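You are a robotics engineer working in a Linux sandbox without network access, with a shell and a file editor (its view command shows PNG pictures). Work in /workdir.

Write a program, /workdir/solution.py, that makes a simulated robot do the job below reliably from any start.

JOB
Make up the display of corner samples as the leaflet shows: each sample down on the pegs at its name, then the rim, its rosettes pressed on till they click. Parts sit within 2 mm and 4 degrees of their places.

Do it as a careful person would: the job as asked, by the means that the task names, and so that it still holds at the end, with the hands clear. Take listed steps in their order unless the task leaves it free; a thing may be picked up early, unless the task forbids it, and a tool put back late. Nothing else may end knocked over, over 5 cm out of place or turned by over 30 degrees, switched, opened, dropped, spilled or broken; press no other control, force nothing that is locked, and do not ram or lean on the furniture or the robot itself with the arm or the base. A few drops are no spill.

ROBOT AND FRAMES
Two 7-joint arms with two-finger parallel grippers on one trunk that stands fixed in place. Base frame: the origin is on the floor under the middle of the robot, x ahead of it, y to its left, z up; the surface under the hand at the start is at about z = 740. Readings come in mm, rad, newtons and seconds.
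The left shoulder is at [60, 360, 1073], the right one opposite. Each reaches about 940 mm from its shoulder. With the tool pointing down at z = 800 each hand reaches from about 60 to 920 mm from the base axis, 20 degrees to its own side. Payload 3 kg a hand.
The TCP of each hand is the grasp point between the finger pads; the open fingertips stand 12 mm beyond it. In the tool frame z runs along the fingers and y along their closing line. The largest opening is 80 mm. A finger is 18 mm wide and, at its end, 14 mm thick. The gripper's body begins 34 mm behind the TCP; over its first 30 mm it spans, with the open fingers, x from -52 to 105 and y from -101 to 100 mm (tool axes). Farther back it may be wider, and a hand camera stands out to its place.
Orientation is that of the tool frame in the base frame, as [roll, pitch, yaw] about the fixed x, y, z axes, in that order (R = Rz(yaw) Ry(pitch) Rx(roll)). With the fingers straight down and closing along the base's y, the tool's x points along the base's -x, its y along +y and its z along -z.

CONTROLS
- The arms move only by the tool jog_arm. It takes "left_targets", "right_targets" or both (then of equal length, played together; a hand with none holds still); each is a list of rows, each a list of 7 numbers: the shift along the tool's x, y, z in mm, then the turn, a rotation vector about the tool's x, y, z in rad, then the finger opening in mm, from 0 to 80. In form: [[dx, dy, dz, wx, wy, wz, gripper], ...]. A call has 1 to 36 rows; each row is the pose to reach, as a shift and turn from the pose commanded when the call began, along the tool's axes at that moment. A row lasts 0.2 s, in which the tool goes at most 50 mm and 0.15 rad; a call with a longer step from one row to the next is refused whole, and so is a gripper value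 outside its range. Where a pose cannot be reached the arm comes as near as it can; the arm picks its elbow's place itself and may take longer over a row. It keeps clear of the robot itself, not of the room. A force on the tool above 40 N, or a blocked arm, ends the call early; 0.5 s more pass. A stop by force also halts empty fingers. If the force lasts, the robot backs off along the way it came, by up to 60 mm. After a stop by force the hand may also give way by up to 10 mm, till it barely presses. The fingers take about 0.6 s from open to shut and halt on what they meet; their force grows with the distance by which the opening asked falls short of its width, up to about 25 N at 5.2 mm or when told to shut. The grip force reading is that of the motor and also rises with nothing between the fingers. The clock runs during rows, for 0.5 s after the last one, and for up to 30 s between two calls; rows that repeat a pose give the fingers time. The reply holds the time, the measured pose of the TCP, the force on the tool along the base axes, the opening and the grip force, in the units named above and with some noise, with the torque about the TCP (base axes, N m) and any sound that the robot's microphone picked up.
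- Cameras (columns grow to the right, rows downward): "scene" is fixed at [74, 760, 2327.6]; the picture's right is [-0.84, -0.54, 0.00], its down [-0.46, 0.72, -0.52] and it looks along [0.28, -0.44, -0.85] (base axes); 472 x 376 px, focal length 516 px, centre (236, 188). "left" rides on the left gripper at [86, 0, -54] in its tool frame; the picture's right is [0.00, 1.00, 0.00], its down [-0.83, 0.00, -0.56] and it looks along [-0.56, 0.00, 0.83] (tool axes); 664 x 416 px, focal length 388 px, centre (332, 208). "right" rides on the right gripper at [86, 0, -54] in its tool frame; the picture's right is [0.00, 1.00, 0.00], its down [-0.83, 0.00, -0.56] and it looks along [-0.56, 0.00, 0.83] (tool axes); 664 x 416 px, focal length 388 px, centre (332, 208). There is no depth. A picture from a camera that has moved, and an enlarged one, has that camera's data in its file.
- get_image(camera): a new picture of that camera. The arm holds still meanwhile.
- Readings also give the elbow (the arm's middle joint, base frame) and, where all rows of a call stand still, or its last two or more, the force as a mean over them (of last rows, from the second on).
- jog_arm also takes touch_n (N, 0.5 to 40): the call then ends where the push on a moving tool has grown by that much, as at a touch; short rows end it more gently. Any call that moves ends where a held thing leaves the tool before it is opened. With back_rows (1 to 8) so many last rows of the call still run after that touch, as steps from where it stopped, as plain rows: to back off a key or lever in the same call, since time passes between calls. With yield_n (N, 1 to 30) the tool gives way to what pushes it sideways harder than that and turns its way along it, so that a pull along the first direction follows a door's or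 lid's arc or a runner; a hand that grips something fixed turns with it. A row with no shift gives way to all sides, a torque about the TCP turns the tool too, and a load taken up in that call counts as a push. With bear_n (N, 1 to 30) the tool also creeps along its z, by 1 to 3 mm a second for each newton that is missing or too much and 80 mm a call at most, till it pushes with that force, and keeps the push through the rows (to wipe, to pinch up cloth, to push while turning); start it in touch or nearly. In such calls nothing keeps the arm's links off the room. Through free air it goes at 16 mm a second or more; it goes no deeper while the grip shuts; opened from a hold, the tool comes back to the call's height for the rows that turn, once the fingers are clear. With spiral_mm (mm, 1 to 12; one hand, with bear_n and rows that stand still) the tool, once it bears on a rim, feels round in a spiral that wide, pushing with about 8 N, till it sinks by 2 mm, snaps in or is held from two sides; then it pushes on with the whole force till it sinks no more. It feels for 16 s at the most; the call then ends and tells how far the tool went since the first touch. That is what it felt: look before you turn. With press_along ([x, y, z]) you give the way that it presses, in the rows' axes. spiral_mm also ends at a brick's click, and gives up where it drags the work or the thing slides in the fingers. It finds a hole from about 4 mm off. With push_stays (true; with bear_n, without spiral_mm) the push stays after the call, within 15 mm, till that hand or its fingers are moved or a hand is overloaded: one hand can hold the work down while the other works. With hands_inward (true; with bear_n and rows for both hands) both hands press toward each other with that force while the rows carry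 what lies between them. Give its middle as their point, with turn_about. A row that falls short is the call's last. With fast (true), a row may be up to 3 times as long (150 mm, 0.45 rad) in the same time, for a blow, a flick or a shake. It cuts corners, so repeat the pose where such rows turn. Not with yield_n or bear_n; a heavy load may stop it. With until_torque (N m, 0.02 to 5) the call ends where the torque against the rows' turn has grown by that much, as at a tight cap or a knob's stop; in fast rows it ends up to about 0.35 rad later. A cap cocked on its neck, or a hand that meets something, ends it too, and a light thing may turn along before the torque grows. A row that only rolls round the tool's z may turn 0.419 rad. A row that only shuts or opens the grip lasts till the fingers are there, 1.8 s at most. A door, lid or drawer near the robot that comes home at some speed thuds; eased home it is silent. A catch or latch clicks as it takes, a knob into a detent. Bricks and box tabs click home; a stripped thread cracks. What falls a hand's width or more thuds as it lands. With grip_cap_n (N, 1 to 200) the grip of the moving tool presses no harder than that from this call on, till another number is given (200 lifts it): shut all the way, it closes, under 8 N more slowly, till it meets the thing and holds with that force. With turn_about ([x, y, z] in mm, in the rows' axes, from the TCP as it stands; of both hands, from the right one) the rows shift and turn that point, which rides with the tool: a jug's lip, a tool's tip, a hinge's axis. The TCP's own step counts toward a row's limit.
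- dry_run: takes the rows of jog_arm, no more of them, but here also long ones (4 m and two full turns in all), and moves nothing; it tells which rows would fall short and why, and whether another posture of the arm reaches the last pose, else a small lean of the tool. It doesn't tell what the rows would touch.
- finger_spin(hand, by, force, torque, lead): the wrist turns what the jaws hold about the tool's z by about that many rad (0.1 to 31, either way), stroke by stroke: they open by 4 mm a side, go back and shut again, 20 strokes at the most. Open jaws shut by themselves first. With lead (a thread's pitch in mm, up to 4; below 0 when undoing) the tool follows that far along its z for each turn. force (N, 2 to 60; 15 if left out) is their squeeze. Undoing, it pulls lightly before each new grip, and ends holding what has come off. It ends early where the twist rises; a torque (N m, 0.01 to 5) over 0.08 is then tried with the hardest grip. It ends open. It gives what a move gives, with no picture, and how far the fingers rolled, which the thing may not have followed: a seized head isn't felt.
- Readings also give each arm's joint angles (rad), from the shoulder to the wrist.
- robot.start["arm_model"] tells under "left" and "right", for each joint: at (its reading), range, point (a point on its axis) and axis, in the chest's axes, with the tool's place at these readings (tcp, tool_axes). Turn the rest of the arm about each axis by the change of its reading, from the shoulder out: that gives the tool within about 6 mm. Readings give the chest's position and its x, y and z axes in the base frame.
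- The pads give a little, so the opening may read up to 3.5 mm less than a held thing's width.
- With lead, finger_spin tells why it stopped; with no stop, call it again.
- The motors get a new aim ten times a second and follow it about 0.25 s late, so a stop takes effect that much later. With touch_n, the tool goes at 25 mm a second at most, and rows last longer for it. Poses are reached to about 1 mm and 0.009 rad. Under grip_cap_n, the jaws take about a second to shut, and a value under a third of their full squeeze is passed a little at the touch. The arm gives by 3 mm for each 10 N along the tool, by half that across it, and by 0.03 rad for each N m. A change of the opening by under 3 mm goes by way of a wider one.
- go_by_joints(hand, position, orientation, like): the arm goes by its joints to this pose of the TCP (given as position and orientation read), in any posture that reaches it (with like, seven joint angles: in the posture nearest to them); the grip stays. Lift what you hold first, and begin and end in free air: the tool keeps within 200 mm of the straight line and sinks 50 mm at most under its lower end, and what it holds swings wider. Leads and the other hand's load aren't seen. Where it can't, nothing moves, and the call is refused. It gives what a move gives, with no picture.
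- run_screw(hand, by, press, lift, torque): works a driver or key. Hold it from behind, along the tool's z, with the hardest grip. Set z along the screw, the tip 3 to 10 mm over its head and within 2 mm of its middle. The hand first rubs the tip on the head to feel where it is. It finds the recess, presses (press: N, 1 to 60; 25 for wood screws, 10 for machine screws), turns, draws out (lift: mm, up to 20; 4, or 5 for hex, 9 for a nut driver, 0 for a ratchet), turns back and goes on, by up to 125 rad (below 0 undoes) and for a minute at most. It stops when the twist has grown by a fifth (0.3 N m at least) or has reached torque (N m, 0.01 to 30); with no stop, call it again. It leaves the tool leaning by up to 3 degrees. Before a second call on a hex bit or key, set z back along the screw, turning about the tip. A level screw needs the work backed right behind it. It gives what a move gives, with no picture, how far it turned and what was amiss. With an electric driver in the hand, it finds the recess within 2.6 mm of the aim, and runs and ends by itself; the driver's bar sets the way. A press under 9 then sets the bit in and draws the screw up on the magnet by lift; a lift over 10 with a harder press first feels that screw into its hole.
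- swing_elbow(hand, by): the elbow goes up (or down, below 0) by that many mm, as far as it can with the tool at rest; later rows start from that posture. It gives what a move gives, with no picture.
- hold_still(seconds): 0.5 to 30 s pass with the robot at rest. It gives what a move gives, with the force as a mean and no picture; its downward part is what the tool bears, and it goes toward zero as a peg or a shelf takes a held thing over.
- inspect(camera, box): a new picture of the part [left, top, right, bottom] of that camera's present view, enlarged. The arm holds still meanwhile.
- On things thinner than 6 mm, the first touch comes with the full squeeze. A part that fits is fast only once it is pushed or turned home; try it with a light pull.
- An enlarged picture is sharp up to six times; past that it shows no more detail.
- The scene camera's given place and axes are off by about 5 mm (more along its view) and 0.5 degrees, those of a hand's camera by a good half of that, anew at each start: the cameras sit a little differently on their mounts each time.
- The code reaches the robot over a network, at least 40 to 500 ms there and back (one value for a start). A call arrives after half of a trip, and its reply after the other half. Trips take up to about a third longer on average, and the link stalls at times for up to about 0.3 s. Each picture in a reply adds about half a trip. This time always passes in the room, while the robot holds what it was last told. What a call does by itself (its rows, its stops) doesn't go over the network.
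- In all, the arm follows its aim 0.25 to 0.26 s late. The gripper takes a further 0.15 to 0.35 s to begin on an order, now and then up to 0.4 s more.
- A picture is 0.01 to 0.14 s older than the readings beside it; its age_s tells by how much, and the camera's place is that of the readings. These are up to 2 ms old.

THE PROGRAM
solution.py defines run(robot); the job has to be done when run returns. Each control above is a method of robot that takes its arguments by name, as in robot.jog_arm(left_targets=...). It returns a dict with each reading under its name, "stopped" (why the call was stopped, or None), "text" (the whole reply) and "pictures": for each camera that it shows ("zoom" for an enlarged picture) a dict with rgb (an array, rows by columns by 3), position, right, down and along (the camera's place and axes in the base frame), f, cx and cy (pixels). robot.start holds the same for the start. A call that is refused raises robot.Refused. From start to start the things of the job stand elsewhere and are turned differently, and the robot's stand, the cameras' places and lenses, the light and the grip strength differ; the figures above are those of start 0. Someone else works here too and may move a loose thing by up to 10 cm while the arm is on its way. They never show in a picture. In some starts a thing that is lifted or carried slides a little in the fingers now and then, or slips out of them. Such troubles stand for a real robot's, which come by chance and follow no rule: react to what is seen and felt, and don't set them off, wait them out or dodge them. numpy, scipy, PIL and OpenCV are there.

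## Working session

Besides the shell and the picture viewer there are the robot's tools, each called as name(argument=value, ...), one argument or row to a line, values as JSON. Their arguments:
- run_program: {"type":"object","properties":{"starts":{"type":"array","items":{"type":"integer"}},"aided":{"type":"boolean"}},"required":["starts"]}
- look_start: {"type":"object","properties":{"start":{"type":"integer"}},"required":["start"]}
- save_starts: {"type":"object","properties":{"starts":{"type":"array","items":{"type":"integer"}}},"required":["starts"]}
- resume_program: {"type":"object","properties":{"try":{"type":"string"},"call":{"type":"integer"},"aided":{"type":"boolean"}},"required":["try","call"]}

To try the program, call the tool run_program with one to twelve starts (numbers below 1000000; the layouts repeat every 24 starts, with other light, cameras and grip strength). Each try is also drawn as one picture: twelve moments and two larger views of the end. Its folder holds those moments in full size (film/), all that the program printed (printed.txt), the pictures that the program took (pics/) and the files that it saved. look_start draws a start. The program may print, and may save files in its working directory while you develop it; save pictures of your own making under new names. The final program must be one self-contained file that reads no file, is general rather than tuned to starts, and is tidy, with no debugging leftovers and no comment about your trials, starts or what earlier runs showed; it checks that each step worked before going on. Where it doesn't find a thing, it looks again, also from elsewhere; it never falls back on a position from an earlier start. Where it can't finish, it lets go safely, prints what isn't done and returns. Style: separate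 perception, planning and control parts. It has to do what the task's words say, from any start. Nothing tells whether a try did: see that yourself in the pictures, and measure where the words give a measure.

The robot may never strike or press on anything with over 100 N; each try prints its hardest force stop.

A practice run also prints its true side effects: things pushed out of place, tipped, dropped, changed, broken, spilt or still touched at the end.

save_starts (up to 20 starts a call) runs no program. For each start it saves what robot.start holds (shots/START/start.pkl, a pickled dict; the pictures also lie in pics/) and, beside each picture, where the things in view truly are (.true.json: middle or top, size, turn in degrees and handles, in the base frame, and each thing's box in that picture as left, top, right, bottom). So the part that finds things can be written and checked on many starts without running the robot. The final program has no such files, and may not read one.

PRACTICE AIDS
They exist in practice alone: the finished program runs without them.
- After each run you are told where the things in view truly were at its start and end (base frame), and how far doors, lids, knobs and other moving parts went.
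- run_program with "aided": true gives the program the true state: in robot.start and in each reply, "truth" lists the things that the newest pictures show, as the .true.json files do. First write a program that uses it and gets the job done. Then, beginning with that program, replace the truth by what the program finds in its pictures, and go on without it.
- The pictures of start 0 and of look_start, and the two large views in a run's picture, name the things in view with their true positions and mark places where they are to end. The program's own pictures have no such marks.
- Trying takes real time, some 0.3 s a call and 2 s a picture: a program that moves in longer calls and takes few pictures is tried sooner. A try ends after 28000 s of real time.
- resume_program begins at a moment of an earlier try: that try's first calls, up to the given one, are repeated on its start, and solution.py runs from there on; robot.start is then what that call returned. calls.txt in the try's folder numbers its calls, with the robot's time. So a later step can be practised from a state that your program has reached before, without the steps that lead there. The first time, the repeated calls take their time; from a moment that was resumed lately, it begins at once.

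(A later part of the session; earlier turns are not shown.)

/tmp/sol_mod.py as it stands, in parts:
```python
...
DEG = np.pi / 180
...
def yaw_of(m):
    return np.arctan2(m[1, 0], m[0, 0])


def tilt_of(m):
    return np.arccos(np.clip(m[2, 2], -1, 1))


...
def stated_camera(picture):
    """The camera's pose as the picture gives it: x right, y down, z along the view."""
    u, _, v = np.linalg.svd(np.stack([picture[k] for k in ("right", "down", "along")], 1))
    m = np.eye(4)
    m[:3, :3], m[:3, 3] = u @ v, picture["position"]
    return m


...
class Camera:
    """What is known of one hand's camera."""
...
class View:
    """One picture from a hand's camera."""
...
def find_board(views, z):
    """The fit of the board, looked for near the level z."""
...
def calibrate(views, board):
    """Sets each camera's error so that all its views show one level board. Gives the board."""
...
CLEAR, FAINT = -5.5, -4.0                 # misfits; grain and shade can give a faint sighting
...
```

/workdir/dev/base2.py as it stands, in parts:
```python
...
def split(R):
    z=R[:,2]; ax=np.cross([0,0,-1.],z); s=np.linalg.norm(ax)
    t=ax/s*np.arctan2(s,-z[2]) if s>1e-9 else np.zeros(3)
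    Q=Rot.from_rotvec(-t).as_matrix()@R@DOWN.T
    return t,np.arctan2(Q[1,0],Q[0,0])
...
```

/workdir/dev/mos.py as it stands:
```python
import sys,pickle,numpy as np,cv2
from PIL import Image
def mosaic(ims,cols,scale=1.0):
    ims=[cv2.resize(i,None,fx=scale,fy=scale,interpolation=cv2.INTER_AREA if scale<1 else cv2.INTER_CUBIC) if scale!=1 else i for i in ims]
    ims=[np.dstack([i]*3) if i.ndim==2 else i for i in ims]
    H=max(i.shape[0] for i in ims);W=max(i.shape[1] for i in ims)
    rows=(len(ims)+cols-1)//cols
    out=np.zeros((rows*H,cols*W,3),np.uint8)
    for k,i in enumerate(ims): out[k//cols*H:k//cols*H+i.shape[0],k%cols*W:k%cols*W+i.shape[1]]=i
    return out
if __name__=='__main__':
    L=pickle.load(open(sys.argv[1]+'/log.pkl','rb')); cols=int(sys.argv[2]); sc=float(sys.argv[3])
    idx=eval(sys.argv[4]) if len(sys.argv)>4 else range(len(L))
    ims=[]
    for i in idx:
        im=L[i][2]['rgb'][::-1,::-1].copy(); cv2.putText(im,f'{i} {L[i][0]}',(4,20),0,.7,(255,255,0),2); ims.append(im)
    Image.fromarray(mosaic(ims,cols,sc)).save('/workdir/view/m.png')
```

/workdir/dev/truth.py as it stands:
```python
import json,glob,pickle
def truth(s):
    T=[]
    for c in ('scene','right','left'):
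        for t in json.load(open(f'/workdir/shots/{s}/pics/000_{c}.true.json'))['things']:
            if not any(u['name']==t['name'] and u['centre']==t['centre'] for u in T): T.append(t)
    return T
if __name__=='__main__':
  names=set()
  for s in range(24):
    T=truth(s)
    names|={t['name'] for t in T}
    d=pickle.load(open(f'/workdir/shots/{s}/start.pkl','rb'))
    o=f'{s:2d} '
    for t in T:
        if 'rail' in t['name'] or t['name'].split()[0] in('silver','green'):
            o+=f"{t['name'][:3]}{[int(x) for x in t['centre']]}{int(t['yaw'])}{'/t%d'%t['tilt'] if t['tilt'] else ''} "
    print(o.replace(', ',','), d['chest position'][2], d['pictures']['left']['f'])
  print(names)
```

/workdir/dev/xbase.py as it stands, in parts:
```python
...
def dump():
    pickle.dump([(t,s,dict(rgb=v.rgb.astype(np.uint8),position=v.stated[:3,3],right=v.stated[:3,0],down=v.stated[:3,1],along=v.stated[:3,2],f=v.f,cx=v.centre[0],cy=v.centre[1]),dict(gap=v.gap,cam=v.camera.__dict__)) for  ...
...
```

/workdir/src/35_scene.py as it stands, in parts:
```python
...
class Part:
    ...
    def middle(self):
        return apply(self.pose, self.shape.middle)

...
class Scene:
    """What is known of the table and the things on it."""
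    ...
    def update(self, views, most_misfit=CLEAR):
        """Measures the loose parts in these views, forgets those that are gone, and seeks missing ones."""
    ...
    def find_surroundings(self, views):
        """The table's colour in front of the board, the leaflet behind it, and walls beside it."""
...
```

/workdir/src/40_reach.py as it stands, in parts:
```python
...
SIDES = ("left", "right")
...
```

View /workdir/runs/051_start128/film.png

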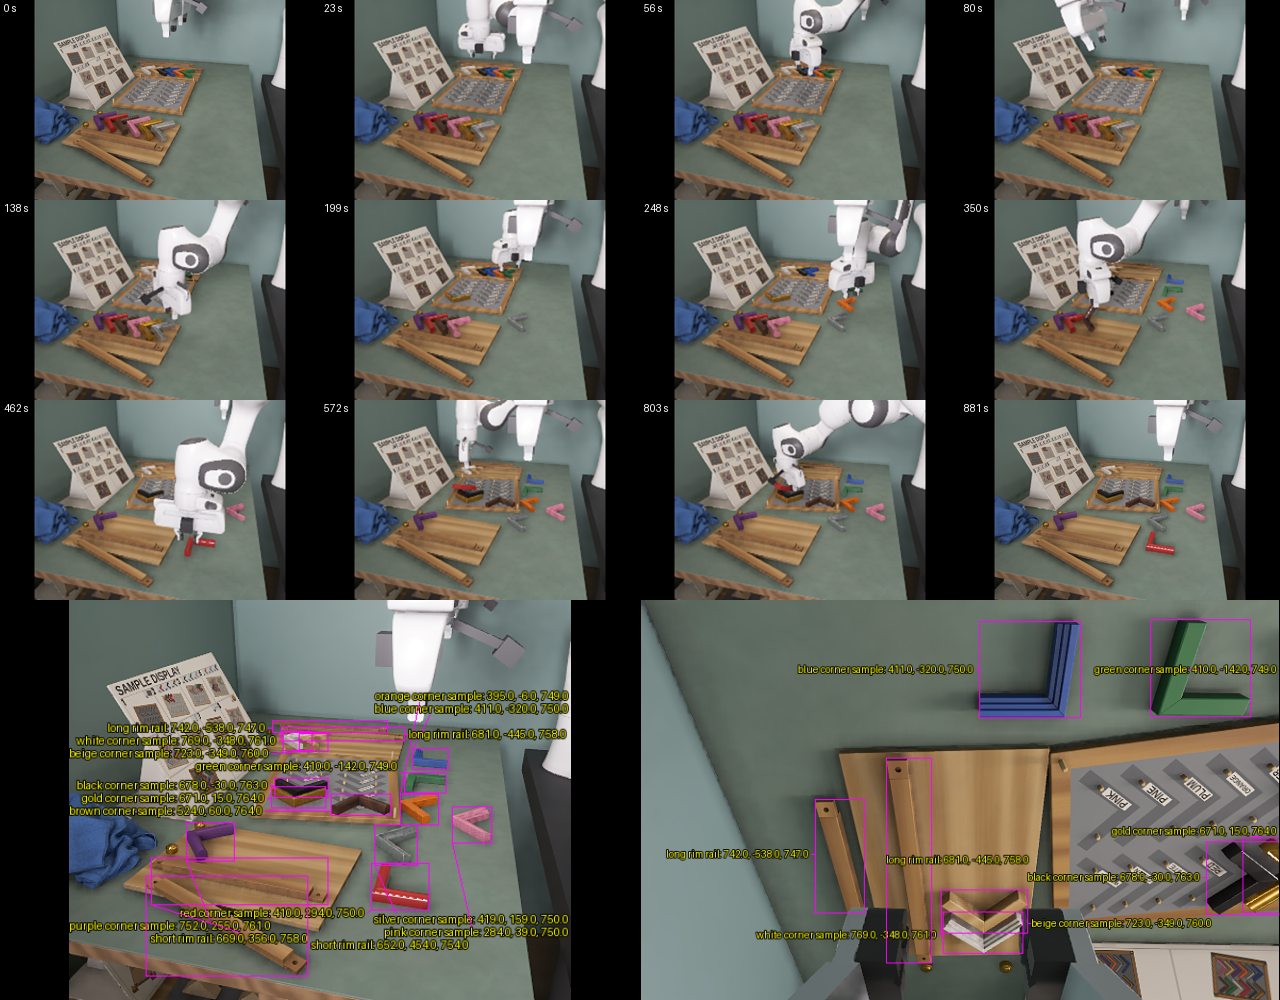

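```bash
cd /workdir; cat src/25_board.py; sed -n 1,110p src/20_fit.py; cat dev/lib.py; cat dev/py; ls runs/051_start131/pics | tr '\n' ' '; cat runs/051_start131/pics/067_left.json
```

```text
# ======================================================================================
# Perception: the board, and the cameras' calibration on it
# ======================================================================================

class Grid:
    """A level raster: rows run along the base's x, columns along its y."""

    def __init__(self, low, high, cell):
        self.low, self.cell = np.asarray(low, float), cell
        self.shape = tuple(np.maximum(np.ceil((high - self.low) / cell), 1).astype(int))

    def points(self, z):
        index = np.stack(np.indices(self.shape), -1)
        return np.dstack([self.low + index * self.cell, np.full(self.shape, z)])

    def index(self, points):
        return (np.asarray(points)[..., :2] - self.low) / self.cell

    def fill(self, image, corners, value):
        outline = cv2.convexHull(np.rint(self.index(corners)[:, ::-1] * 16).astype(np.int32))
        cv2.fillConvexPoly(image, outline, value, shift=4)


def grid_under(view, z, cell):
    """The raster that covers what a view shows of the level z, as far as it shows it well."""
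    corners = view.on_level(view.size * [[0, 0], [0, 1], [1, 0], [1, 1]], z)[:, :2]
    reach = 1.5 * (view.eye[2] - z)
    corners = np.clip(corners, view.eye[:2] - reach, view.eye[:2] + reach)
    return Grid(corners.min(0), corners.max(0), cell)


def top_view(view, grid, z, covers=()):
    """The view's features laid out on the level z, and where no finger or cover hides it."""
    points = grid.points(z)
    pixels = view.project(points)
    clear = np.ones(view.rgb.shape[:2], np.uint8)
    fingers = [apply(view.tool, box_corners(b, 1.5)) for b in finger_boxes(view.gap)]
    for corners in [*fingers, *covers]:
        cv2.fillConvexPoly(clear, cv2.convexHull(view.project(corners).astype(np.int32)), 0)
    valid = cv2.remap(clear, (pixels - 0.5).astype(np.float32), None, cv2.INTER_NEAREST) > 0
    valid &= (points - view.eye) @ view.pose[:3, 2] > 1
    blur = max(0.7, round(0.8 * grid.cell * view.f / (view.eye[2] - z)) / 2)
    return view.read(pixels, blur), valid


def board_pattern(yaw, cell):
    """A small picture of the empty board turned by yaw: brightness, and wood against felt."""
    grid = Grid((-240, -240), (241, 241), cell)
    light, wood = np.zeros(grid.shape, np.float32), np.zeros(grid.shape, np.float32)

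    def paint(image, where, b, value):
        grid.fill(image, apply(flat_pose(0, 0, 0, yaw) @ where, box_corners(b)), value)

    paint(wood, np.eye(4), BOARD.boxes[0], 1)
    paint(wood, np.eye(4), BOARD.boxes[0] - [0, 0, 0, 21, 21, 0], -0.3)
    for slot in SLOTS.values():
        for leg in SHAPES["black"].boxes:
            paint(light, slot, leg, -1)
        paint(light, slot, box((13, 63), (2, 16), (0, 1)), 2)
    return [cv2.GaussianBlur(image - image.mean() * (image != 0) / (image != 0).mean(), (0, 0), 1)
            for image in (light, wood)]


def find_board(views, z):
    """The fit of the board, looked for near the level z."""
    best = (-np.inf,)
    for view in views:
        grid = grid_under(view, z, 4.0)
        values, valid = top_view(view, grid, z)
        light = np.clip(values[..., 0] - cv2.medianBlur(values[..., 0], 5), -0.2, 0.2)
        warm = np.clip(warmth(values) - np.median(warmth(values)[valid]), -0.3, 0.3)
        for yaw in np.arange(-180, 180, 3) * DEG:
            score = sum(cv2.filter2D(image * valid * share, -1, pattern, borderType=cv2.BORDER_CONSTANT)
                        for image, share, pattern in zip((light, warm), (1, 0.2), board_pattern(yaw, 4.0)))
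            peak = np.unravel_index(score.argmax(), score.shape)
            if score[peak] > best[0]:
                best = (score[peak], view, flat_pose(*grid.points(z)[peak], yaw))
    return fit_shape(BOARD, best[2], [best[1]], [7, 7, 12, 0.01, 0.01, 0.04])


def felt_colour(view, board):
    """The camera's red, green and blue on the strip of felt between the two rows."""
    points = apply(board, [(0, y, 0) for y in np.arange(-150, 150, 3.0)])
    pixels = view.project(points[view.sees(points)]).astype(int)
    return view.rgb[pixels[:, 1], pixels[:, 0]]


def calibrate(views, board):
    """Sets each camera's error so that all its views show one level board. Gives the board."""
    cameras = list({id(view.camera): view.camera for view in views}.values())
    sightings = []
    for view in views:
        own = fit_shape(BOARD, board, [view], [8, 8, 8, 0.02, 0.02, 0.03])
        if own.quality > 0.5 and own.seen > 500:
            scan = EdgeScan(view, BOARD, own.pose, (), 2.0)
            places, worth = scan.match(np.zeros(scan.count), max(0.8, 0.4 * np.median(scan.scale)))
            sightings.append((view, scan, scan.pixels + scan.across * places[:, None], worth))

    def unpack(x):
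        errors = {id(c): pose(*e.reshape(2, 3)) for c, e in zip(cameras, x[4:].reshape(-1, 6))}
        return flat_pose(*board[:3, 3] + x[:3], yaw_of(board) + x[3]), errors

    def residuals(x):
        where, errors = unpack(x)
        out = [0.3 * (x[4:].reshape(-1, 6) / [3, 3, 3, 0.006, 0.006, 0.006]).ravel()]
        for view, scan, pixels, worth in sightings:
            eye = pose(-view.camera.shift) @ view.stated @ errors[id(view.camera)]
            local = apply(inverse(eye) @ where, scan.local)
            miss = view.centre + view.f * local[:, :2] / local[:, 2:] - pixels
            out.append((miss * scan.across).sum(1) * worth)
        return np.concatenate(out)

    start = np.zeros(4 + 6 * len(cameras))
    rough = least_squares(residuals, start, x_scale="jac").x
    result = least_squares(residuals, rough, loss="soft_l1", f_scale=0.3, x_scale="jac")
    where, errors = unpack(result.x)
    for camera in cameras:
        camera.error = errors[id(camera)]
    for view in views:
        view.update()
    for camera in cameras:
        felt = [felt_colour(view, where) for view in views if view.camera is camera]
        camera.white = np.median(np.vstack(felt), axis=0)
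    return where


def camera_from(pairs):
    """A camera's stated mount, from pairs of the tool's pose and the camera's stated pose."""
    tools, cameras = (np.array(poses) for poses in zip(*pairs))
    terms = np.vstack([np.c_[tool[:3, :3], np.eye(3)] for tool in tools] + [0.05 * np.eye(6)[3:]])
    solution = np.linalg.lstsq(terms, np.r_[(cameras - tools)[:, :3, 3].ravel(), 0, 0, 0])[0]
    turns = Rotation.from_matrix([(inverse(t) @ c)[:3, :3] for t, c in pairs])
    return Camera(pose(solution[:3], turns.mean().as_rotvec()), solution[3:])


# ======================================================================================
# Perception: pictures and the fit of a shape's edges to them
# ======================================================================================

# Log colour to (brightness, red against green, blue against green).
OPPONENT = np.array([[1 / 3, 1 / 3, 1 / 3], [1, -1, 0], [0, -1, 1]], np.float32)


def warmth(values):
    return values[..., 1] - values[..., 2]


def stated_camera(picture):
    """The camera's pose as the picture gives it: x right, y down, z along the view."""
    u, _, v = np.linalg.svd(np.stack([picture[k] for k in ("right", "down", "along")], 1))
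    m = np.eye(4)
    m[:3, :3], m[:3, 3] = u @ v, picture["position"]
    return m


@dataclass
class Camera:
    """What is known of one hand's camera."""
    mount: np.ndarray                                                # stated pose on the tool
    shift: np.ndarray = field(default_factory=lambda: np.zeros(3))   # error of its stated place
    error: np.ndarray = field(default_factory=lambda: np.eye(4))     # true pose in the stated one
    white: np.ndarray = field(default_factory=lambda: np.full(3, 120.0))   # how it shows the felt


class View:
    """One picture from a hand's camera."""

    def __init__(self, picture, camera, gap):
        self.rgb = np.asarray(picture["rgb"], np.float32)
        self.camera, self.gap = camera, gap
        self.stated = stated_camera(picture)
        self.f = picture["f"]
        self.centre = np.array([picture["cx"], picture["cy"]], float)
        self.size = np.array(self.rgb.shape[1::-1], float)
        self.blurred = {}
        self.update()

    def update(self):
        """Takes over the camera's present calibration."""
        stated = pose(-self.camera.shift) @ self.stated
        self.pose = stated @ self.camera.error
        self.tool = stated @ inverse(self.camera.mount)
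        self.eye = self.pose[:3, 3]
        self.fingers = [moved_planes(self.tool, hull_planes(box_corners(b, 1)))
                        for b in finger_boxes(self.gap)]

    def project(self, points):
        local = (points - self.eye) @ self.pose[:3, :3]
        return self.centre + self.f * local[..., :2] / np.maximum(local[..., 2:], 1.0)

    def in_frame(self, pixels, margin=2):
        return ((pixels > margin) & (pixels < self.size - margin)).all(-1)

    def rays(self, pixels):
        local = np.concatenate([(pixels - self.centre) / self.f, np.ones_like(pixels[..., :1])], -1)
        return local @ self.pose[:3, :3].T

    def on_level(self, pixels, z):
        rays = self.rays(np.asarray(pixels, float))
        return self.eye + rays * ((z - self.eye[2]) / np.minimum(rays[..., 2:], -1e-3))

    def hidden(self, points, hulls=()):
        """Which points lie behind the fingers or these hulls."""
        hidden = np.zeros(len(points), bool)
        for planes in [*self.fingers, *hulls]:
            near = points @ planes[:, :3].T + planes[:, 3] + 0.15
            far = planes[:, :3] @ self.eye + planes[:, 3] + 0.15
            with np.errstate(divide="ignore", invalid="ignore"):
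                cut = near / (near - far)
            enter = np.where(near > 0, np.where(far > 0, np.inf, cut), 0).max(1)
            leave = np.where((near <= 0) & (far > 0), cut, 1).min(1)
            hidden |= enter < leave
        return hidden

    def sees(self, points, hulls=()):
        seen = self.in_frame(self.project(points))
        seen[seen] = ~self.hidden(points[seen], hulls)
        return seen

    def features(self, blur):
        """Brightness and two colour differences on a log scale, zero on the board's felt."""
        key = (round(blur, 1), tuple(self.camera.white))
        if key not in self.blurred:
            rgb = cv2.GaussianBlur(self.rgb, (0, 0), key[0]) * (120 / self.camera.white).astype("f")
            self.blurred[key] = np.log((rgb + 12) / 132) @ OPPONENT.T
        return self.blurred[key]

    def read(self, pixels, blur=0.7):
        """The features at these pixels."""
        grid = (pixels.reshape(len(pixels), -1, 2) - 0.5).astype(np.float32)
        values = cv2.remap(self.features(blur), grid, None, cv2.INTER_LINEAR,
                           borderMode=cv2.BORDER_REPLICATE)
        return values.reshape(*pixels.shape[:-1], 3)


def world_hulls(shape, where):
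    return [moved_planes(where, planes) for planes in shape.hulls]


class EdgeScan:
    """A shape's visible edges in one view, and the picture's edges found across each of them."""

    STEPS = 20

    def __init__(self, view, shape, where, hulls, reach):
import sys,glob,pickle,time,json
src=''.join(open(f).read() for f in sorted(glob.glob('/workdir/src/[0-9]*.py')))
open('/tmp/sol_mod.py','w').write(src); sys.path.insert(0,'/tmp')
from sol_mod import *
import sol_mod as S
from PIL import Image
from mos import mosaic
from truth import truth
np.set_printoptions(precision=2,suppress=True,linewidth=190)
def save(im,n='m'): Image.fromarray(im).save(f'/workdir/view/{n}.png')
def L(r): return pickle.load(open(f'/workdir/runs/{r}/log.pkl','rb'))
ALIAS={'brown':'walnut','purple':'plum','beige':'pine'}
def tpose(t):
    n=t['name'].split()[0]; n=ALIAS.get(n,n); c=np.array(t['centre']); y=t['yaw']*DEG
    if 'sample' in t['name']:
        return n,flat_pose(c[0],c[1],t['foot_top_z'][0] if not t['tilt'] else c[2]-9,y)@pose((-42.5,-42.5,0))
    if 'rail' in t['name']: return n,flat_pose(c[0],c[1],c[2]-7,y)
    return 'rosette',flat_pose(c[0],c[1],c[2]-7,0)
def tool_of(st,h):
    m=np.eye(4); m[:3,:3]=Rotation.from_euler('xyz',st[h+'_orientation']).as_matrix(); m[:3,3]=st[h+'_position']; return m
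def draw(view,items,k=2,hulls=(),crop=None):
    im=cv2.resize(np.clip(view.rgb,0,255).astype(np.uint8),None,fx=k,fy=k,interpolation=cv2.INTER_CUBIC)
    for sh,w,*lab in items:
        s=EdgeScan(view,sh,w,hulls,2)
        if not s.count: continue
        pl,wo=s.match(np.zeros(s.count),max(.8,.4*np.median(s.scale)))
        for p,q in zip(s.pixels,wo): cv2.circle(im,tuple(np.rint((p*k-.5)*16).astype(int)),14,(0,255,0) if q>.4 else (255,0,0),-1,cv2.LINE_AA,4)
    im=im[::-1,::-1].copy()
    for sh,w,*lab in items:
        if lab: cv2.putText(im,lab[0],tuple(((view.size-view.project(apply(w,sh.middle)))*k).astype(int)),0,.3+.1*k,(255,255,0),1,cv2.LINE_AA)
    return im
def views(r):
    out=[]
    for t,s,p,x in L(r):
        if 'jpg' in p: p['rgb']=cv2.imdecode(p['jpg'],1)
        v=View(p,Camera(**x['cam']),x['gap']); v.tag=t; v.n=len(out); out.append(v)
    return out
def resid(shape,where,vs,key,hulls=(),reach=1.5):
    G={}
    for v in vs:
        s=EdgeScan(v,shape,where,hulls,reach)
        if not s.count: continue
        pl,wo=s.match(np.zeros(s.count),max(.8,.6*np.median(s.scale)))
        rate=s.shift_rate()@where[:3,:3]
        idx=[np.flatnonzero((shape.points==q).all(1))[0] for q in s.local]
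        for i,q,p,w,r,o in zip(idx,s.local,pl,wo,rate,s.outline):
            n=unit(shape.normals[i].sum(0)); k=key(q,shape.tangents[i],o)
            sg=np.sign(r@n) if abs(r@n)>.15*np.linalg.norm(r) else 0
            if k and w>.3 and sg: G.setdefault(k,[]).append(p*sg/np.linalg.norm(r))
    for k in sorted(G): print('   ',k,len(G[k]),round(np.median(G[k]),2),round(np.std(G[k]),2))
#!/bin/bash
cd /workdir/dev; OMP_NUM_THREADS=1 PYTHONPATH=/workdir/dev:$PYTHONPATH python3 "$@"
000_left.json 000_left.png 000_right.json 000_right.png 000_scene.json 000_scene.png 005_right.json 005_right.png 008_right.json 008_right.png 013_right.json 013_right.png 018_right.json 018_right.png 023_right.json 023_right.png 028_right.json 028_right.png 031_right.json 031_right.png 035_right.json 035_right.png 040_left.json 040_left.png 045_left.json 045_left.png 050_left.json 050_left.png 055_left.json 055_left.png 060_left.json 060_left.png 064_left.json 064_left.png 067_left.json 067_left.png {"position": [661.5, 263.9, 1029.4], "right": [0.0072, 1.0, -0.0009], "down": [0.8266, -0.0055, 0.5628], "along": [0.5628, -0.0049, -0.8266], "f": 388.2, "cx": 332.0, "cy": 208.0, "age_s": 0.032}
```

```bash
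cd /workdir; cat src/35_scene.py
```

```text
# ======================================================================================
# Perception: the scene
# ======================================================================================

@dataclass(eq=False)
class Part:
    name: str
    pose: np.ndarray = None      # None while its place is unknown
    place: int = None            # which of its places on the board it sits in
    overturned: bool = False     # a rail may fall on its back; its pose is then that of its outline

    @property
    def shape(self):
        return SHAPES[self.name]

    @property
    def middle(self):
        return apply(self.pose, self.shape.middle)

    def distance(self, points):
        """From its top to the nearest of these points."""
        return cdist(points, apply(self.pose, self.shape.skin)).min()

    def corners(self, margin=0.0):
        return [apply(self.pose, box_corners(b, margin)) for b in self.shape.boxes]


def title(part):
    return {"sample": f"the {part.name} sample", "rosette": "a rosette"}.get(kind_of(part.name), f"a {part.name} rail")


def on_other_levels(shape, where, view, levels):
    """The flat poses on those levels at which the view would show the shape in the same spot."""
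    top = apply(where, shape.middle * [1, 1, 1.5])
    ray = (top - view.eye) / (top - view.eye)[2]
    flat = pose(top, yaw_of(where) * UP) @ pose(-shape.middle * [1, 1, 1.5])
    return [pose(ray * (z - flat[2, 3])) @ flat for z in levels]


def name_sightings(wanted, found, most_misfit):
    """Gives each wanted part the sighting that suits it, no two in the same spot."""
    kept = []
    for names in sorted(found, key=lambda names: min(cost for _, cost in names.values())):
        name = min(names, key=lambda n: names[n][1])
        shape, where = SHAPES[name], names[name][0]
        if all(covered_share(shape, where, *other[:2]) < 0.3 for other in kept):
            kept.append((shape, where, names))
    costs = np.array([[names.get(part.name, (None, 0))[1] for *_, names in kept] for part in wanted])
    for i, j in zip(*linear_sum_assignment(np.minimum(costs, 0).reshape(len(wanted), len(kept)))):
        if costs[i, j] < most_misfit:
            wanted[i].pose = kept[j][2][wanted[i].name][0]


def strongest_step(points, values, frame, span, width):
    """The straight line, nearly across the frame's x, beyond which the values rise most.

    Gives the rise, and a frame on the line whose x points beyond it.
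    """
    best = (0.0, None)
    edges = np.arange(span[0] - width, span[1] + width + 1)
    for angle in np.arange(-8, 8.1, 0.5) * DEG:
        turned = frame @ pose(turn=angle * UP)
        x = (points - turned[:3, 3]) @ turned[:3, 0]
        count, total = (np.r_[0, np.histogram(x, edges, weights=w)[0].cumsum()] for w in (None, values))
        means = (total[width:] - total[:-width]) / (count[width:] - count[:-width] + 30 * width)
        rise = means[width:] - means[:-width]
        if rise.max() > best[0]:
            best = (rise.max(), turned @ pose((span[0] + rise.argmax(), 0, 0)))
    return best


class Scene:
    """What is known of the table and the things on it."""

    TALL = 1500.0

    def __init__(self, board):
        self.board = board
        self.table = board[2, 3] - BOARD_THICKNESS
        self.parts = [Part(name) for name in KIT]
        self.grid = Grid(board[:2, 3] - (560, 800), board[:2, 3] + (420, 800), 1.0)
        self.floor = np.full(self.grid.shape, np.inf, np.float32)   # lowest height seen, over the table
        self.ground = np.full(self.grid.shape, self.table + TRAY_HEIGHT, np.float32)
        self.fixed = np.zeros(self.grid.shape, np.float32)          # leaflet and walls
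        self.fluff = np.zeros(self.grid.shape, np.float32)          # cloth that gives way
        self.leaflet = self.table_colour = None

    def known(self, without=()):
        return [part for part in self.parts if part.pose is not None and part not in without]

    def missing(self):
        return [part for part in self.parts if part.pose is None]

    def hulls_round(self, name, where, without=()):
        """The hulls of the board and of the parts that lie near enough to hide some of this one."""
        own = apply(where, SHAPES[name].skin[::5])
        board = hull_planes(apply(raised(self.board, -1), box_corners(BOARD.boxes[0])))
        return [board] + [planes for part in self.known(without) if part.distance(own) < 48
                          for planes in world_hulls(part.shape, part.pose)]

    def beyond_board(self, point):
        return (np.abs(apply(inverse(self.board), point)[:2]) - BOARD.boxes[0, 3:5]).max()

    def levels_at(self, point):
        """The heights at which something may lie flat there."""
        beyond = self.beyond_board(point)
        on_board = [self.board[2, 3] + h for h in (0, PEG_HEIGHT, RAIL_HEIGHT, 20)] if beyond < 10 else []
        return on_board + ([self.table, self.table + TRAY_HEIGHT] if beyond > -10 else [])

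    def lies_evenly(self, shape, where, without):
        """Whether the table or a tray has been seen all round that pose, and no other part lies there."""
        rim = np.vstack([surface_points([b * [1, 1, 0, 1, 1, 0] + [0, 0, 0, 5, 5, 0]], 5) for b in shape.boxes])
        floor = self.floor[tuple(self.cells(apply(where, rim)))]
        floor = floor[np.isfinite(floor)]
        return (tilt_of(where) < 0.01 and len(floor) > len(rim) / 5
                and np.mean(abs(self.table + floor - where[2, 3]) < 2) > 0.9
                and not any(covered_share(shape, where, part.shape, part.pose) for part in self.known(without)))

    # ---- the board

    def seat(self, name, place):
        return self.board @ seats_of(name)[place]

    def free_places(self, name):
        return sorted(set(range(len(seats_of(name)))) - {part.place for part in self.parts if part.name == name})

    def follow_board(self, views, point, hulls=()):
        """Measures the board again round the point, for it lies loose. Gives how it has moved.

        A change no larger than the pictures' error counts for little.
        """
        seated = [part for part in self.parts if part.place is not None]
        shape = assembly([(BOARD, np.eye(4)), (SLAB, np.eye(4))]
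                         + [(part.shape, seats_of(part.name)[part.place]) for part in seated
                            if any(view.sees(apply(part.pose, part.shape.skin)).any() for view in views)])
        frame = pose(point)
        fit = fit_shape(shape, self.board, views, [3, 3, 0, 0, 0, 0.008], hulls, frame)
        if fit.quality < 0.55:
            wider = fit_shape(shape, self.board, views, [14, 14, 0, 0, 0, 0.05], hulls, frame)
            fit = wider if wider.quality > fit.quality + 0.08 else fit
        if fit.quality < 0.45 or fit.seen < 250:
            return np.eye(4)
        change = inverse(frame) @ fit.pose @ inverse(self.board) @ frame
        change = np.r_[change[:2, 3], 0, yaw_of(change)]
        change = frame @ flat_pose(*change * soften(np.linalg.norm(change * [1, 1, 0, 100]), 1.3)) @ inverse(frame)
        self.board = change @ self.board
        for part in seated:
            part.pose = self.seat(part.name, part.place)
        return change

    # ---- the parts

    def check(self, part, where, views):
        """The fit of the part close round that pose. None where the views show no such part there."""
        hulls = self.hulls_round(part.name, where, [part])
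        turn = 0 if part.name == "rosette" else 2.5 / part.shape.points[:, 0].max()
        fit = fit_shape(part.shape, where, views, [3, 3, 0, 0, 0, turn], hulls)
        colour = skin_colour(part.shape, fit.pose, views, hulls)
        there = fit.quality > LEAST_QUALITY - 0.1 and colour is not None
        return fit if there and colour_miss(part.name, colour) < MOST_MISS else None

    def refit(self, part, views, slack):
        """Measures a loose part again. Tells whether it is still there, and is what it was taken for.

        It takes two views to tell on which level it lies.
        """
        showing = best_views(part.shape, part.pose, views)
        if not showing:
            return False
        levels = sorted(self.levels_at(part.middle), key=lambda z: abs(z - part.pose[2, 3]))
        guesses = [part.pose] * int(tilt_of(part.pose) > 0.02)
        guesses += on_other_levels(part.shape, part.pose, showing[0], levels[:3 if showing[1:] else 1])
        alike = {other.name: other for other in self.parts
                 if other.place is None and kind_of(other.name) == kind_of(part.name)}
        misfits = self.misfits(sorted(alike), guesses, views, slack, [part])
        if not misfits:
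            return False
        name = min(misfits, key=lambda name: misfits[name][1] - NAME_DOUBT * (name == part.name))
        where, cost = misfits[name]
        if name == part.name:
            part.pose = where
        elif cost < CLEAR:
            part.pose, alike[name].pose = None, where
        return name == part.name

    def is_overturned(self, part, views):
        """Whether these views of its ends show a rail lying on its back."""
        if part.name not in OVERTURNED:
            return False
        hulls = self.hulls_round(part.name, part.pose, [part])
        upright, overturned = (fit_shape(shape, part.pose, views, [4, 4, 1, 0, 0, 0.01], hulls).quality
                               for shape in (part.shape, OVERTURNED[part.name]))
        return overturned > upright + 0.02

    def update(self, views, most_misfit=CLEAR):
        """Measures the loose parts in these views, forgets those that are gone, and seeks missing ones."""
        for part in self.known():
            if part.place is not None or part.pose is None:
                continue
            points = apply(part.pose, part.shape.skin)
            showing = [view for view in best_views(part.shape, part.pose, views)
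                       if view.sees(points).mean() > 0.7 and np.linalg.norm(view.eye - part.middle) < 450]
            if showing and not self.refit(part, showing, 4.0):
                part.pose = None
        self.search(views, most_misfit)
        self.read_floor(views)

    def in_line(self, name, where, share, without=()):
        """The known parts of the same make that lie in line with that pose, and cover this share of it."""
        make = SLOTS if name in SLOTS else RAIL_LENGTH if name in RAIL_LENGTH else ()
        return [part for part in self.known(without) if part.name in make
                and abs(np.sin(yaw_of(where) - yaw_of(part.pose))) < 0.25
                and covered_share(SHAPES[name], where, part.shape, part.pose) > share]

    def is_echo(self, name, where, views, without):
        """Whether the views show a known part so clearly there that no other can lie on it."""
        fits = (self.check(part, part.pose, views) for part in self.in_line(name, where, 0.15, without))
        return any(fit and fit.quality > 0.55 for fit in fits)

    def is_on_gilt(self, name, where):
        """Whether a rosette at that pose might be a mere gleam on the gold sample."""
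        return name == "rosette" and any(part.name == "gold" and part.distance([apply(where, SHAPES[name].middle)]) < 22
                                         for part in self.known())

    def is_taken(self, kind, where):
        """Whether a known part, the board's own pattern or the leaflet accounts for that outline."""
        shape = SHAPES["black" if kind == "sample" else kind]
        small = kind == "rosette"       # a rough place may then overlap much of what it lies against
        others = [(part.shape, part.pose, 0.85 if small and part.name != kind else 0.3) for part in self.known()
                  if where[2, 3] < part.pose[2, 3] + 12]
        if not small:
            others += [(SHAPES[name], self.board @ seat, 0.7)
                       for name in set(KIT) - {"rosette"} for seat in seats_of(name)]
        feet = apply(inverse(self.board) @ where, shape.skin * [1, 1, 0])
        sunk = (feet[:, 2] < -5) & (np.abs(feet[:, :2]) < BOARD.boxes[0, 3:5] - 2).all(1)
        return (sunk.mean() > (0.85 if small else 0.1)
                or self.fixed[tuple(self.cells(feet.mean(0) + self.board[:3, 3]))] > self.table + 5
                or any(covered_share(shape, where, *other[:2]) > other[2] for other in others))

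    def misfits(self, names, guesses, views, slack, without=()):
        """Fits one thing. Gives its pose and its misfit under each name that might be its own."""
        shape = SHAPES[names[0]]
        views, hulls = best_views(shape, guesses[0], views), self.hulls_round(names[0], guesses[0], without)
        colour = skin_colour(shape, guesses[0], views, hulls)
        if colour is None:
            return {}
        misses = {name: colour_miss(name, colour) for name in names}
        likely = {SAMPLE_PROFILE.get(name): name for name in sorted(names, key=misses.get, reverse=True)
                  if misses[name] < min(misses.values()) + 1}
        first = max((resting_fit(name, guesses, views, hulls, slack,
                                 lambda where: self.lies_evenly(shape, where, without))
                     for name in likely.values()), key=lambda fit: fit.quality)
        colour = skin_colour(shape, first.pose, views, hulls)
        if colour is None or first.quality < LEAST_QUALITY - 0.1 or self.is_echo(names[0], first.pose, views, without):
            return {}
        doubt = LEAN_DOUBT * (tilt_of(first.pose) > 0.01) + GILT_DOUBT * self.is_on_gilt(names[0], first.pose)
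        fits = {name: fit_shape(SHAPES[name], first.pose, views, [1, 1, 0, 0, 0, 0.01], hulls)
                for name in names if colour_miss(name, colour) < MOST_MISS}
        return {name: (fit.pose, colour_miss(name, colour) - 12 * (fit.quality - doubt))
                for name, fit in fits.items() if fit.quality - doubt > LEAST_QUALITY}

    def sightings(self, kind, hints, views, count):
        """The misfits of the things at the best hints, under the names that suit them best."""
        names = sorted({name for name in KIT if kind_of(name) == kind})
        shape, tried, found = SHAPES[names[0]], [], []
        for _, where, view in sorted(hints, key=lambda hint: -hint[0]):
            levels = on_other_levels(shape, raised(where, -1.5 * shape.middle[2]), view,
                                     self.levels_at(apply(where, shape.middle)))
            guesses = [guess for guess in levels if not self.is_taken(kind, guess)]
            if (not guesses or any(self.in_line(names[0], guess, 0.55) for guess in levels)
                    or any(covered_share(shape, where, shape, other) > 0.75 for other in tried)):
                continue
            tried.append(where)
            misfits = self.misfits(names, guesses, views, 6.0)
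            least = min((cost for _, cost in misfits.values()), default=0)
            found.append({name: (place, cost) for name, (place, cost) in misfits.items()
                          if cost < least + NAME_DOUBT and not self.is_taken(kind, place)})
            if len(tried) == count:
                break
        return [names for names in found if names]

    def search(self, views, most_misfit):
        """Looks for the missing parts in these views."""
        z = self.table + 18
        kinds = [kind for kind in (*OUTLINES, "rosette")
                 if any(kind_of(part.name) == kind for part in self.missing())]
        hints = [(*hint, view) for view in views for hint in
                 outline_hints(view, [kind for kind in kinds if kind in OUTLINES], z)
                 + (rosette_hints(view, z) if "rosette" in kinds else [])]
        for group in (["sample"], ["short", "long"], ["rosette"]):
            found = []
            for kind in set(group) & set(kinds):
                own = [(score, where, view) for score, what, where, view in hints if what == kind]
                count = sum(kind_of(part.name) == kind for part in self.missing())
                found += self.sightings(kind, own, views, count + 7)
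            wanted = [part for part in self.missing() if kind_of(part.name) in group]
            name_sightings(wanted, found, most_misfit)

    # ---- the table, the leaflet and the walls

    def cells(self, points):
        index = np.rint(self.grid.index(points)).astype(int)
        return np.moveaxis(np.clip(index, 0, np.array(self.grid.shape) - 1), -1, 0)

    def table_samples(self, views):
        """Points on the table's level and what the views show there."""
        points, values = [], []
        for view in views:
            grid = grid_under(view, self.table, 1.7)
            seen, valid = top_view(view, grid, self.table)
            points.append(grid.points(self.table)[valid])
            values.append(seen[valid])
        return np.vstack(points), np.vstack(values)

    def find_surroundings(self, views):
        """The table's colour in front of the board, the leaflet behind it, and walls beside it."""
        points, values = self.table_samples(views)
        x, y, _ = apply(inverse(self.board), points).T
        self.table_colour = np.median(values[(x < -165) & (x > -260) & (abs(y) < 250)], axis=0)
        values = values - self.table_colour
        cells = self.grid.points(self.table)
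        behind = (x > POST_X) & (abs(y) < 2 * POST_Y)
        paper = (values[:, 1:].sum(1) > 0.1) & (warmth(values) < 0.3) & (values[:, 0] > -0.2)
        middle = behind & (abs(y) < POST_Y)
        rise, foot = strongest_step(points[middle], paper[middle] * 1.0, self.board, (165, 380), 10)
        if rise > 0.25:
            depth, along, _ = apply(inverse(foot), points[behind & paper]).T
            along = along[(depth > 2) & (depth < 10)]
            centre = max(range(-120, 120, 2), key=lambda c: (abs(along - c) < LEAFLET_WIDTH / 2).sum())
            self.leaflet = foot @ pose((0, centre, -BOARD_THICKNESS))
            for spread in ([12, 40, 0, 0, 0, 0.06], [3, 6, 0, 0, 0, 0.02]):
                self.leaflet = fit_shape(LEAFLET, self.leaflet, views, spread).pose
            depth, along, _ = np.moveaxis(apply(inverse(self.leaflet), cells), -1, 0)
            height = np.minimum(depth / np.tan(LEAFLET_LEAN), LEAFLET_HEIGHT * np.cos(LEAFLET_LEAN))
            self.fixed[:] = np.where((depth > 0) & (abs(along) < LEAFLET_WIDTH / 2 + 1),
                                     self.table + height, 0)
        plain, paleness = np.abs(values[:, 1:]).max(1) < 0.15, values[:, 0] - 2 * warmth(values)
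        for side in (1, -1):
            outer = (x < POST_X + 100) & (side * y > 2 * POST_Y)
            rise, foot = strongest_step(points[outer & plain], -warmth(values[outer & plain]),
                                        self.board @ pose(turn=side * np.pi / 2 * UP), (450, 750), 20)
            if rise < 0.02:
                continue
            beyond = apply(inverse(foot), points)[:, 0]
            wall, table = (outer & (abs(beyond - middle) < 10) for middle in (10, -10))
            if (min((wall & plain).sum(), (table & plain).sum()) > 500 and plain[wall].mean() > 0.7
                    and np.median(paleness[wall]) - np.median(paleness[table & plain]) > 0.2):
                self.fixed[apply(inverse(foot), cells)[..., 0] > 0] = self.TALL
        self.fixed[-1] = self.TALL

    def read_floor(self, views):
        """Notes where the views show bare table, a tray, or something blue that may stand tall.

        A spot is bare if the table shows at it, or behind the point a tray's height above it.
        """
        covers = [corners for part in self.known() for corners in part.corners(2.0)]
        for view in views:
            under = grid_under(view, self.table, 1.0)
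            low, high = self.cells(under.low), self.cells(under.low + under.shape)
            window = Grid(self.grid.low + low, self.grid.low + high, 1.0)
            floor = self.floor[low[0]:low[0] + window.shape[0], low[1]:low[1] + window.shape[1]]
            for level in (0, TRAY_HEIGHT - 1):
                values, valid = top_view(view, window, self.table + level, covers)
                values -= self.table_colour
                bare = (abs(warmth(values) + 0.04) < 0.2) & (abs(values[..., 1:].sum(2)) < 0.14)
                blue = cv2.morphologyEx(np.uint8(warmth(values) < -0.3), cv2.MORPH_OPEN, np.ones((15, 15)))
                height = np.where(cv2.medianBlur(np.uint8(bare), 3), 0, np.where(blue, self.TALL, TRAY_HEIGHT))
                np.minimum(floor, height, out=floor, where=valid, casting="unsafe")
        apart, nearest = distance_transform_edt(np.isinf(self.floor), return_indices=True)
        floor = np.where(apart < 25, self.floor[tuple(nearest)], TRAY_HEIGHT)
        heap = binary_fill_holes(cv2.morphologyEx(np.uint8(floor == self.TALL), cv2.MORPH_CLOSE, np.ones((15, 15))))
        self.fluff = heap * np.minimum(6 + 0.4 * cv2.distanceTransform(np.uint8(heap), cv2.DIST_L2, 5), 40)
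        self.ground = np.float32(self.table + np.where(heap, self.fluff, floor))

    def mark_taken(self, shape, where):
        """Notes that something unknown lies under that shape."""
        for b in shape.boxes:
            for layer, base in ((self.floor, 0), (self.ground, self.table)):
                self.grid.fill(layer, apply(where, box_corners(b)), base + TRAY_HEIGHT)

    def heights(self, without=(), firm=False):
        """The height of the topmost thing at each cell of the grid; firm: of what doesn't give way."""
        heights = self.ground + (0 if firm else self.fluff)
        for part in self.known():
            if part.pose[2, 3] < self.table + 2:
                for corners in part.corners(0.5):
                    self.grid.fill(heights, corners, self.table)
        heights = cv2.morphologyEx(heights, cv2.MORPH_OPEN, np.ones((9, 9)))     # specks are shade
        solids = [apply(self.board, box_corners(b)) for b in BOARD.boxes]
        solids += [corners for part in self.known(without) for corners in part.corners()]
        for corners in sorted(solids, key=lambda corners: corners[:, 2].max()):
            self.grid.fill(heights, corners, corners[:, 2].max())
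        return np.maximum(heights, self.fixed)
```

```bash
cd /workdir; cat > dev/clean.py <<'E'
from lib import *
def pics(r):
    out=[]
    for f in sorted(glob.glob(f'/workdir/runs/{r}/pics/*.json'),key=lambda f:int(f.split('/')[-1].split('_')[0])):
        n,side=f.split('/')[-1][:-5].split('_')[:2]
        if int(n)==0: continue
        out.append((int(n),side,f))
    return out
MOUNT=np.eye(4); MOUNT[:3,:3]=stated_camera(dict(right=[0,1,0],down=[-.829,0,-.559],along=[-.559,0,.829],position=[0,0,0]))[:3,:3]; MOUNT[:3,3]=(86,0,-54)
def load(f,cam,gap=80):
    p=json.load(open(f)); p['rgb']=np.array(Image.open(f[:-5]+'.png').convert('RGB')); v=View(p,cam,gap); v.n=int(f.split('/')[-1].split('_')[0]); return v
def survey(r,update=True):
    P=pics(r); cams={s:Camera(MOUNT.copy()) for s in SIDES}
    V=[load(f,cams[s]) for n,s,f in P[:15]]
    b=find_board([V[0]],754.5).pose
    close=V[1:5]+V[8:12]; W=[V[i] for i in (1,5,6,7,8,12,13,14)]
    sc=Scene(calibrate(close,b))
    for v in W: v.update()
    sc.find_surroundings(W)
    if update: sc.update(W,FAINT)
    return sc,cams,W
def show(sc):
    for p in sc.parts: print('  ',p.name,None if p.pose is None else (p.middle.round(),round(yaw_of(p.pose)/DEG),round(tilt_of(p.pose)/DEG)),p.place)
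if __name__=='__main__':
    import resource,faulthandler; faulthandler.enable()
    t0=time.time(); sc,cams,W=survey(sys.argv[1]); show(sc); print(time.time()-t0,resource.getrusage(0).ru_maxrss/1e3)
    pickle.dump((sc,cams,W),open(f'/tmp/sv_{sys.argv[1]}.pkl','wb'))
E
(timeout 400 dev/py clean.py 051_start131 > /tmp/a.txt 2>&1 &) ; timeout 400 dev/py clean.py 051_start125; sleep 5; cat /tmp/a.txt
```

```text
   gold (array([598., 178., 762.]), 134, 0) None
   black (array([ 699., -396.,  762.]), 135, 0) None
   red (array([735., 176., 762.]), 134, 0) None
   white (array([ 906., -411.,  751.]), -36, 0) None
   green (array([ 563., -395.,  762.]), 135, 0) None
   walnut (array([689., 177., 762.]), 134, 0) None
   blue (array([ 654., -395.,  762.]), 135, 0) None
   silver (array([552., 178., 762.]), 134, 0) None
   orange (array([ 608., -395.,  765.]), 136, 3) None
   plum (array([780., 176., 762.]), 134, 0) None
   pine (array([ 745., -395.,  762.]), 135, 0) None
   pink (array([644., 177., 762.]), 134, 0) None
   short (array([670., 272., 760.]), -1, 0) None
   short (array([691., 373., 760.]), 156, 0) None
   long (array([ 679., -490.,  760.]), 0, 0) None
   long (array([ 605., -561.,  759.]), 169, 17) None
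   rosette (array([819., 223., 759.]), 0, 0) None
   rosette (array([819., 129., 759.]), 0, 0) None
   rosette (array([ 815., -369.,  759.]), 0, 0) None
   rosette (array([ 902., -498.,  748.]), 0, 0) None
96.80198931694031 572.228
   gold (array([588., 214., 761.]), 133, 0) None
   black (array([ 700., -345.,  761.]), 135, 0) None
   red (array([724., 207., 761.]), 133, 0) None
   white (array([ 792., -345.,  761.]), 135, 0) None
   green (array([ 565., -347.,  761.]), 136, 0) None
   walnut (array([680., 209., 761.]), 132, 0) None
   blue (array([ 656., -346.,  761.]), 136, 0) None
   silver (array([543., 215., 761.]), 133, 0) None
   orange (array([ 610., -347.,  761.]), 136, 0) None
   plum (array([770., 205., 761.]), 132, 0) None
   pine (array([ 747., -345.,  761.]), 136, 0) None
   pink (array([633., 212., 761.]), 132, 0) None
   short (array([664., 305., 759.]), 177, 0) None
   short (array([666., 352., 759.]), 177, 0) None
   long (array([ 680., -441.,  759.]), 0, 0) None
   long (array([ 641., -563.,  754.]), 165, 2) None
   rosette (array([813., 249., 758.]), 0, 0) None
   rosette (array([915., 175., 747.]), 0, 0) None
   rosette (array([ 886., -386.,  747.]), 0, 0) None
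   rosette (array([ 928., -323.,  747.]), 0, 0) None
95.7679169178009 540.208
```

```bash
cd /workdir; for s in 124 125 126 127 128 129 130 131 132 133 134 135; do d=runs/051_start$s; echo $s $(stat -c %y $d/pics/005_right.png | cut -c12-19) $(stat -c %y $d/pics/067_left.png 2>/dev/null| cut -c12-19) $(ls -t --time-style=full-iso -l $d/pics | sed -n 2p | cut -c30-) $(stat -c %y $d/calls.txt | cut -c12-19) $(stat -c %y $d/solution.py | cut -c12-19); done; dmesg 2>/dev/null | tail -5; cat /sys/fs/cgroup/memory.max /sys/fs/cgroup/memory.events 2>/dev/null; ls -la runs/051_start131 runs/051_start131/film | head -30; grep -n "while" solution.py
```

```text
124 00:00:00 92 1970-01-01 00:00:00.000000000 +0000 000_left.json 00:00:00 13:09:31
125 00:00:00 93 1970-01-01 00:00:00.000000000 +0000 000_left.json 00:00:00 13:08:14
126 00:00:00 93 1970-01-01 00:00:00.000000000 +0000 000_left.json 00:00:00 13:08:55
127 00:00:00 00:00:00 95 1970-01-01 00:00:00.000000000 +0000 000_left.json 00:00:00 13:09:28
128 00:00:00 95 1970-01-01 00:00:00.000000000 +0000 000_left.json 00:00:00 13:08:57
129 00:00:00 91 1970-01-01 00:00:00.000000000 +0000 000_left.json 00:00:00 13:09:29
130 00:00:00 89 1970-01-01 00:00:00.000000000 +0000 000_left.json 00:00:00 13:08:15
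131 00:00:00 00:00:00 93 1970-01-01 00:00:00.000000000 +0000 000_left.json 00:00:00 13:09:27
132 94 1970-01-01 00:00:00.000000000 +0000 000_left.json 00:00:00 13:08:53
133 00:00:00 93 1970-01-01 00:00:00.000000000 +0000 000_left.json 00:00:00 13:08:59
134 00:00:00 92 1970-01-01 00:00:00.000000000 +0000 000_left.json 00:00:00 13:08:13
135 00:00:00 93 1970-01-01 00:00:00.000000000 +0000 000_left.json 00:00:00 13:08:12
runs/051_start131:
total 1532
drwxr-xr-x   4 agent agent    4096 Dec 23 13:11 .
drwxr-xr-x 137 agent agent    4096 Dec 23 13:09 ..
-rw-r--r--   1 agent agent    1181 Jan  1  1970 calls.txt
drwxr-xr-x   2 agent agent    4096 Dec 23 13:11 film
-rw-r--r--   1 agent agent 1408508 Jan  1  1970 film.png
drwxr-xr-x   2 agent agent    4096 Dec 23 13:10 pics
-rw-r--r--   1 agent agent       0 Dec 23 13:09 printed.txt
-rw-r--r--   1 agent agent  135904 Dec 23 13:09 solution.py

runs/051_start131/film:
total 2644
drwxr-xr-x 2 agent agent   4096 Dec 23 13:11 .
drwxr-xr-x 4 agent agent   4096 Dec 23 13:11 ..
-rw-r--r-- 1 agent agent 255337 Jan  1  1970 00_0s.png
-rw-r--r-- 1 agent agent 209521 Jan  1  1970 01_5s.png
-rw-r--r-- 1 agent agent 211953 Jan  1  1970 02_20s.png
-rw-r--r-- 1 agent agent 213229 Jan  1  1970 03_25s.png
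-rw-r--r-- 1 agent agent 216167 Jan  1  1970 04_32s.png
-rw-r--r-- 1 agent agent 218359 Jan  1  1970 05_37s.png
-rw-r--r-- 1 agent agent 217465 Jan  1  1970 06_49s.png
-rw-r--r-- 1 agent agent 215502 Jan  1  1970 07_58s.png
-rw-r--r-- 1 agent agent 217183 Jan  1  1970 08_63s.png
-rw-r--r-- 1 agent agent 221015 Jan  1  1970 09_71s.png
-rw-r--r-- 1 agent agent 219341 Jan  1  1970 10_84s.png
-rw-r--r-- 1 agent agent 257204 Jan  1  1970 11_84s.png
1020:    pose: np.ndarray = None      # None while its place is unknown
1472:        """The tool's poses while the joints turn evenly from the one set of angles to the other."""
1544:    """Points on the fingers at that gap, and on their way while it narrows by travel."""
2364:        """Looks round the point and then, while a part is missing, over the table from several sides."""
2681:                while part.place is None:stat: cannot statx 'runs/051_start124/pics/005_right.png': No such file or directory
stat: cannot statx 'runs/051_start129/pics/005_right.png': No such file or directory
stat: cannot statx 'runs/051_start130/pics/005_right.png': No such file or directory
stat: cannot statx 'runs/051_start132/pics/005_right.png': No such file or directory
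stat: cannot statx 'runs/051_start133/pics/005_right.png': No such file or directory
stat: cannot statx 'runs/051_start135/pics/005_right.png': No such file or directory
```

```bash
cd /workdir; ls runs/051_start125/pics/*.png | sed 's/.*\///; s/.png//' | tr '\n' ' '; echo; ls runs/051_start128/pics/*.png | sed 's/.*\///; s/.png//' | tr '\n' ' '
```

```text
000_left 000_right 000_scene 005_right 009_right 014_right 019_right 024_right 029_right 033_right 036_right 041_left 046_left 052_left 057_left 062_left 066_left 069_left 075_right 081_right 084_right 094_left 100_left 102_left 111_left 117_right 123_right 125_right 133_right 139_right 141_right 149_right 156_right 158_right 167_right 174_right 176_right 187_right 190_right 192_right 198_left 203_left 205_left 215_right 218_right 220_right 223_left 225_left 229_right 234_right 236_right 244_right 251_right 255_right 257_right 259_right 262_right 264_right 266_right 268_right 270_right 272_right 276_left 278_left 280_left 282_left 284_left 286_left 288_left 292_right 294_right 296_right 298_right 300_right 302_right 304_right 308_left 310_left 312_left 314_left 316_left 318_left 320_left 324_right 326_right 328_right 330_right 332_right 334_right 336_right 340_left 342_left 344_left 346_left 348_left 350_left 352_left 356_right 358_right 360_right 362_right 364_right 366_right 368_right 372_left 374_left 376_left 378_left 380_left 382_left 384_left 388_right 390_right 392_right 394_right 396_right 398_right 400_right 404_left 406_left 408_left 410_left 412_left 414_left 416_left 420_right 422_right 424_right 426_right 428_right 430_right 432_right 435_left 437_left 439_left 442_left 444_left 446_left 448_left 
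000_left 000_right 000_scene 005_right 008_right 013_right 019_right 024_right 029_right 033_right 036_right 041_left 046_left 052_left 057_left 062_left 065_left 069_left 075_left 078_left 080_left 083_left 089_left 091_left 100_left 106_left 108_left 115_left 120_right 125_right 128_right 136_right 142_right 144_right 152_right 158_right 160_right 168_right 173_right 175_right 182_right 187_left 192_left 194_left 202_left 208_left 213_right 215_right 220_left 222_left 224_left 226_left 232_left 234_left 242_left 244_left 252_left 257_left 259_left 269_left 271_left 280_left 285_left 287_left 295_left 297_left 299_left 302_right 304_right 307_right 309_right 313_right 318_right 320_right 328_right 333_right 335_right 344_right 346_right 353_right 358_right 361_right 367_right 369_right 371_right 373_right 375_right 379_left 381_left 384_left 387_right 389_right 392_left 397_left 399_left 407_left 412_left 414_left 422_left 424_left 431_left 436_left 438_left 447_left 449_left 
```

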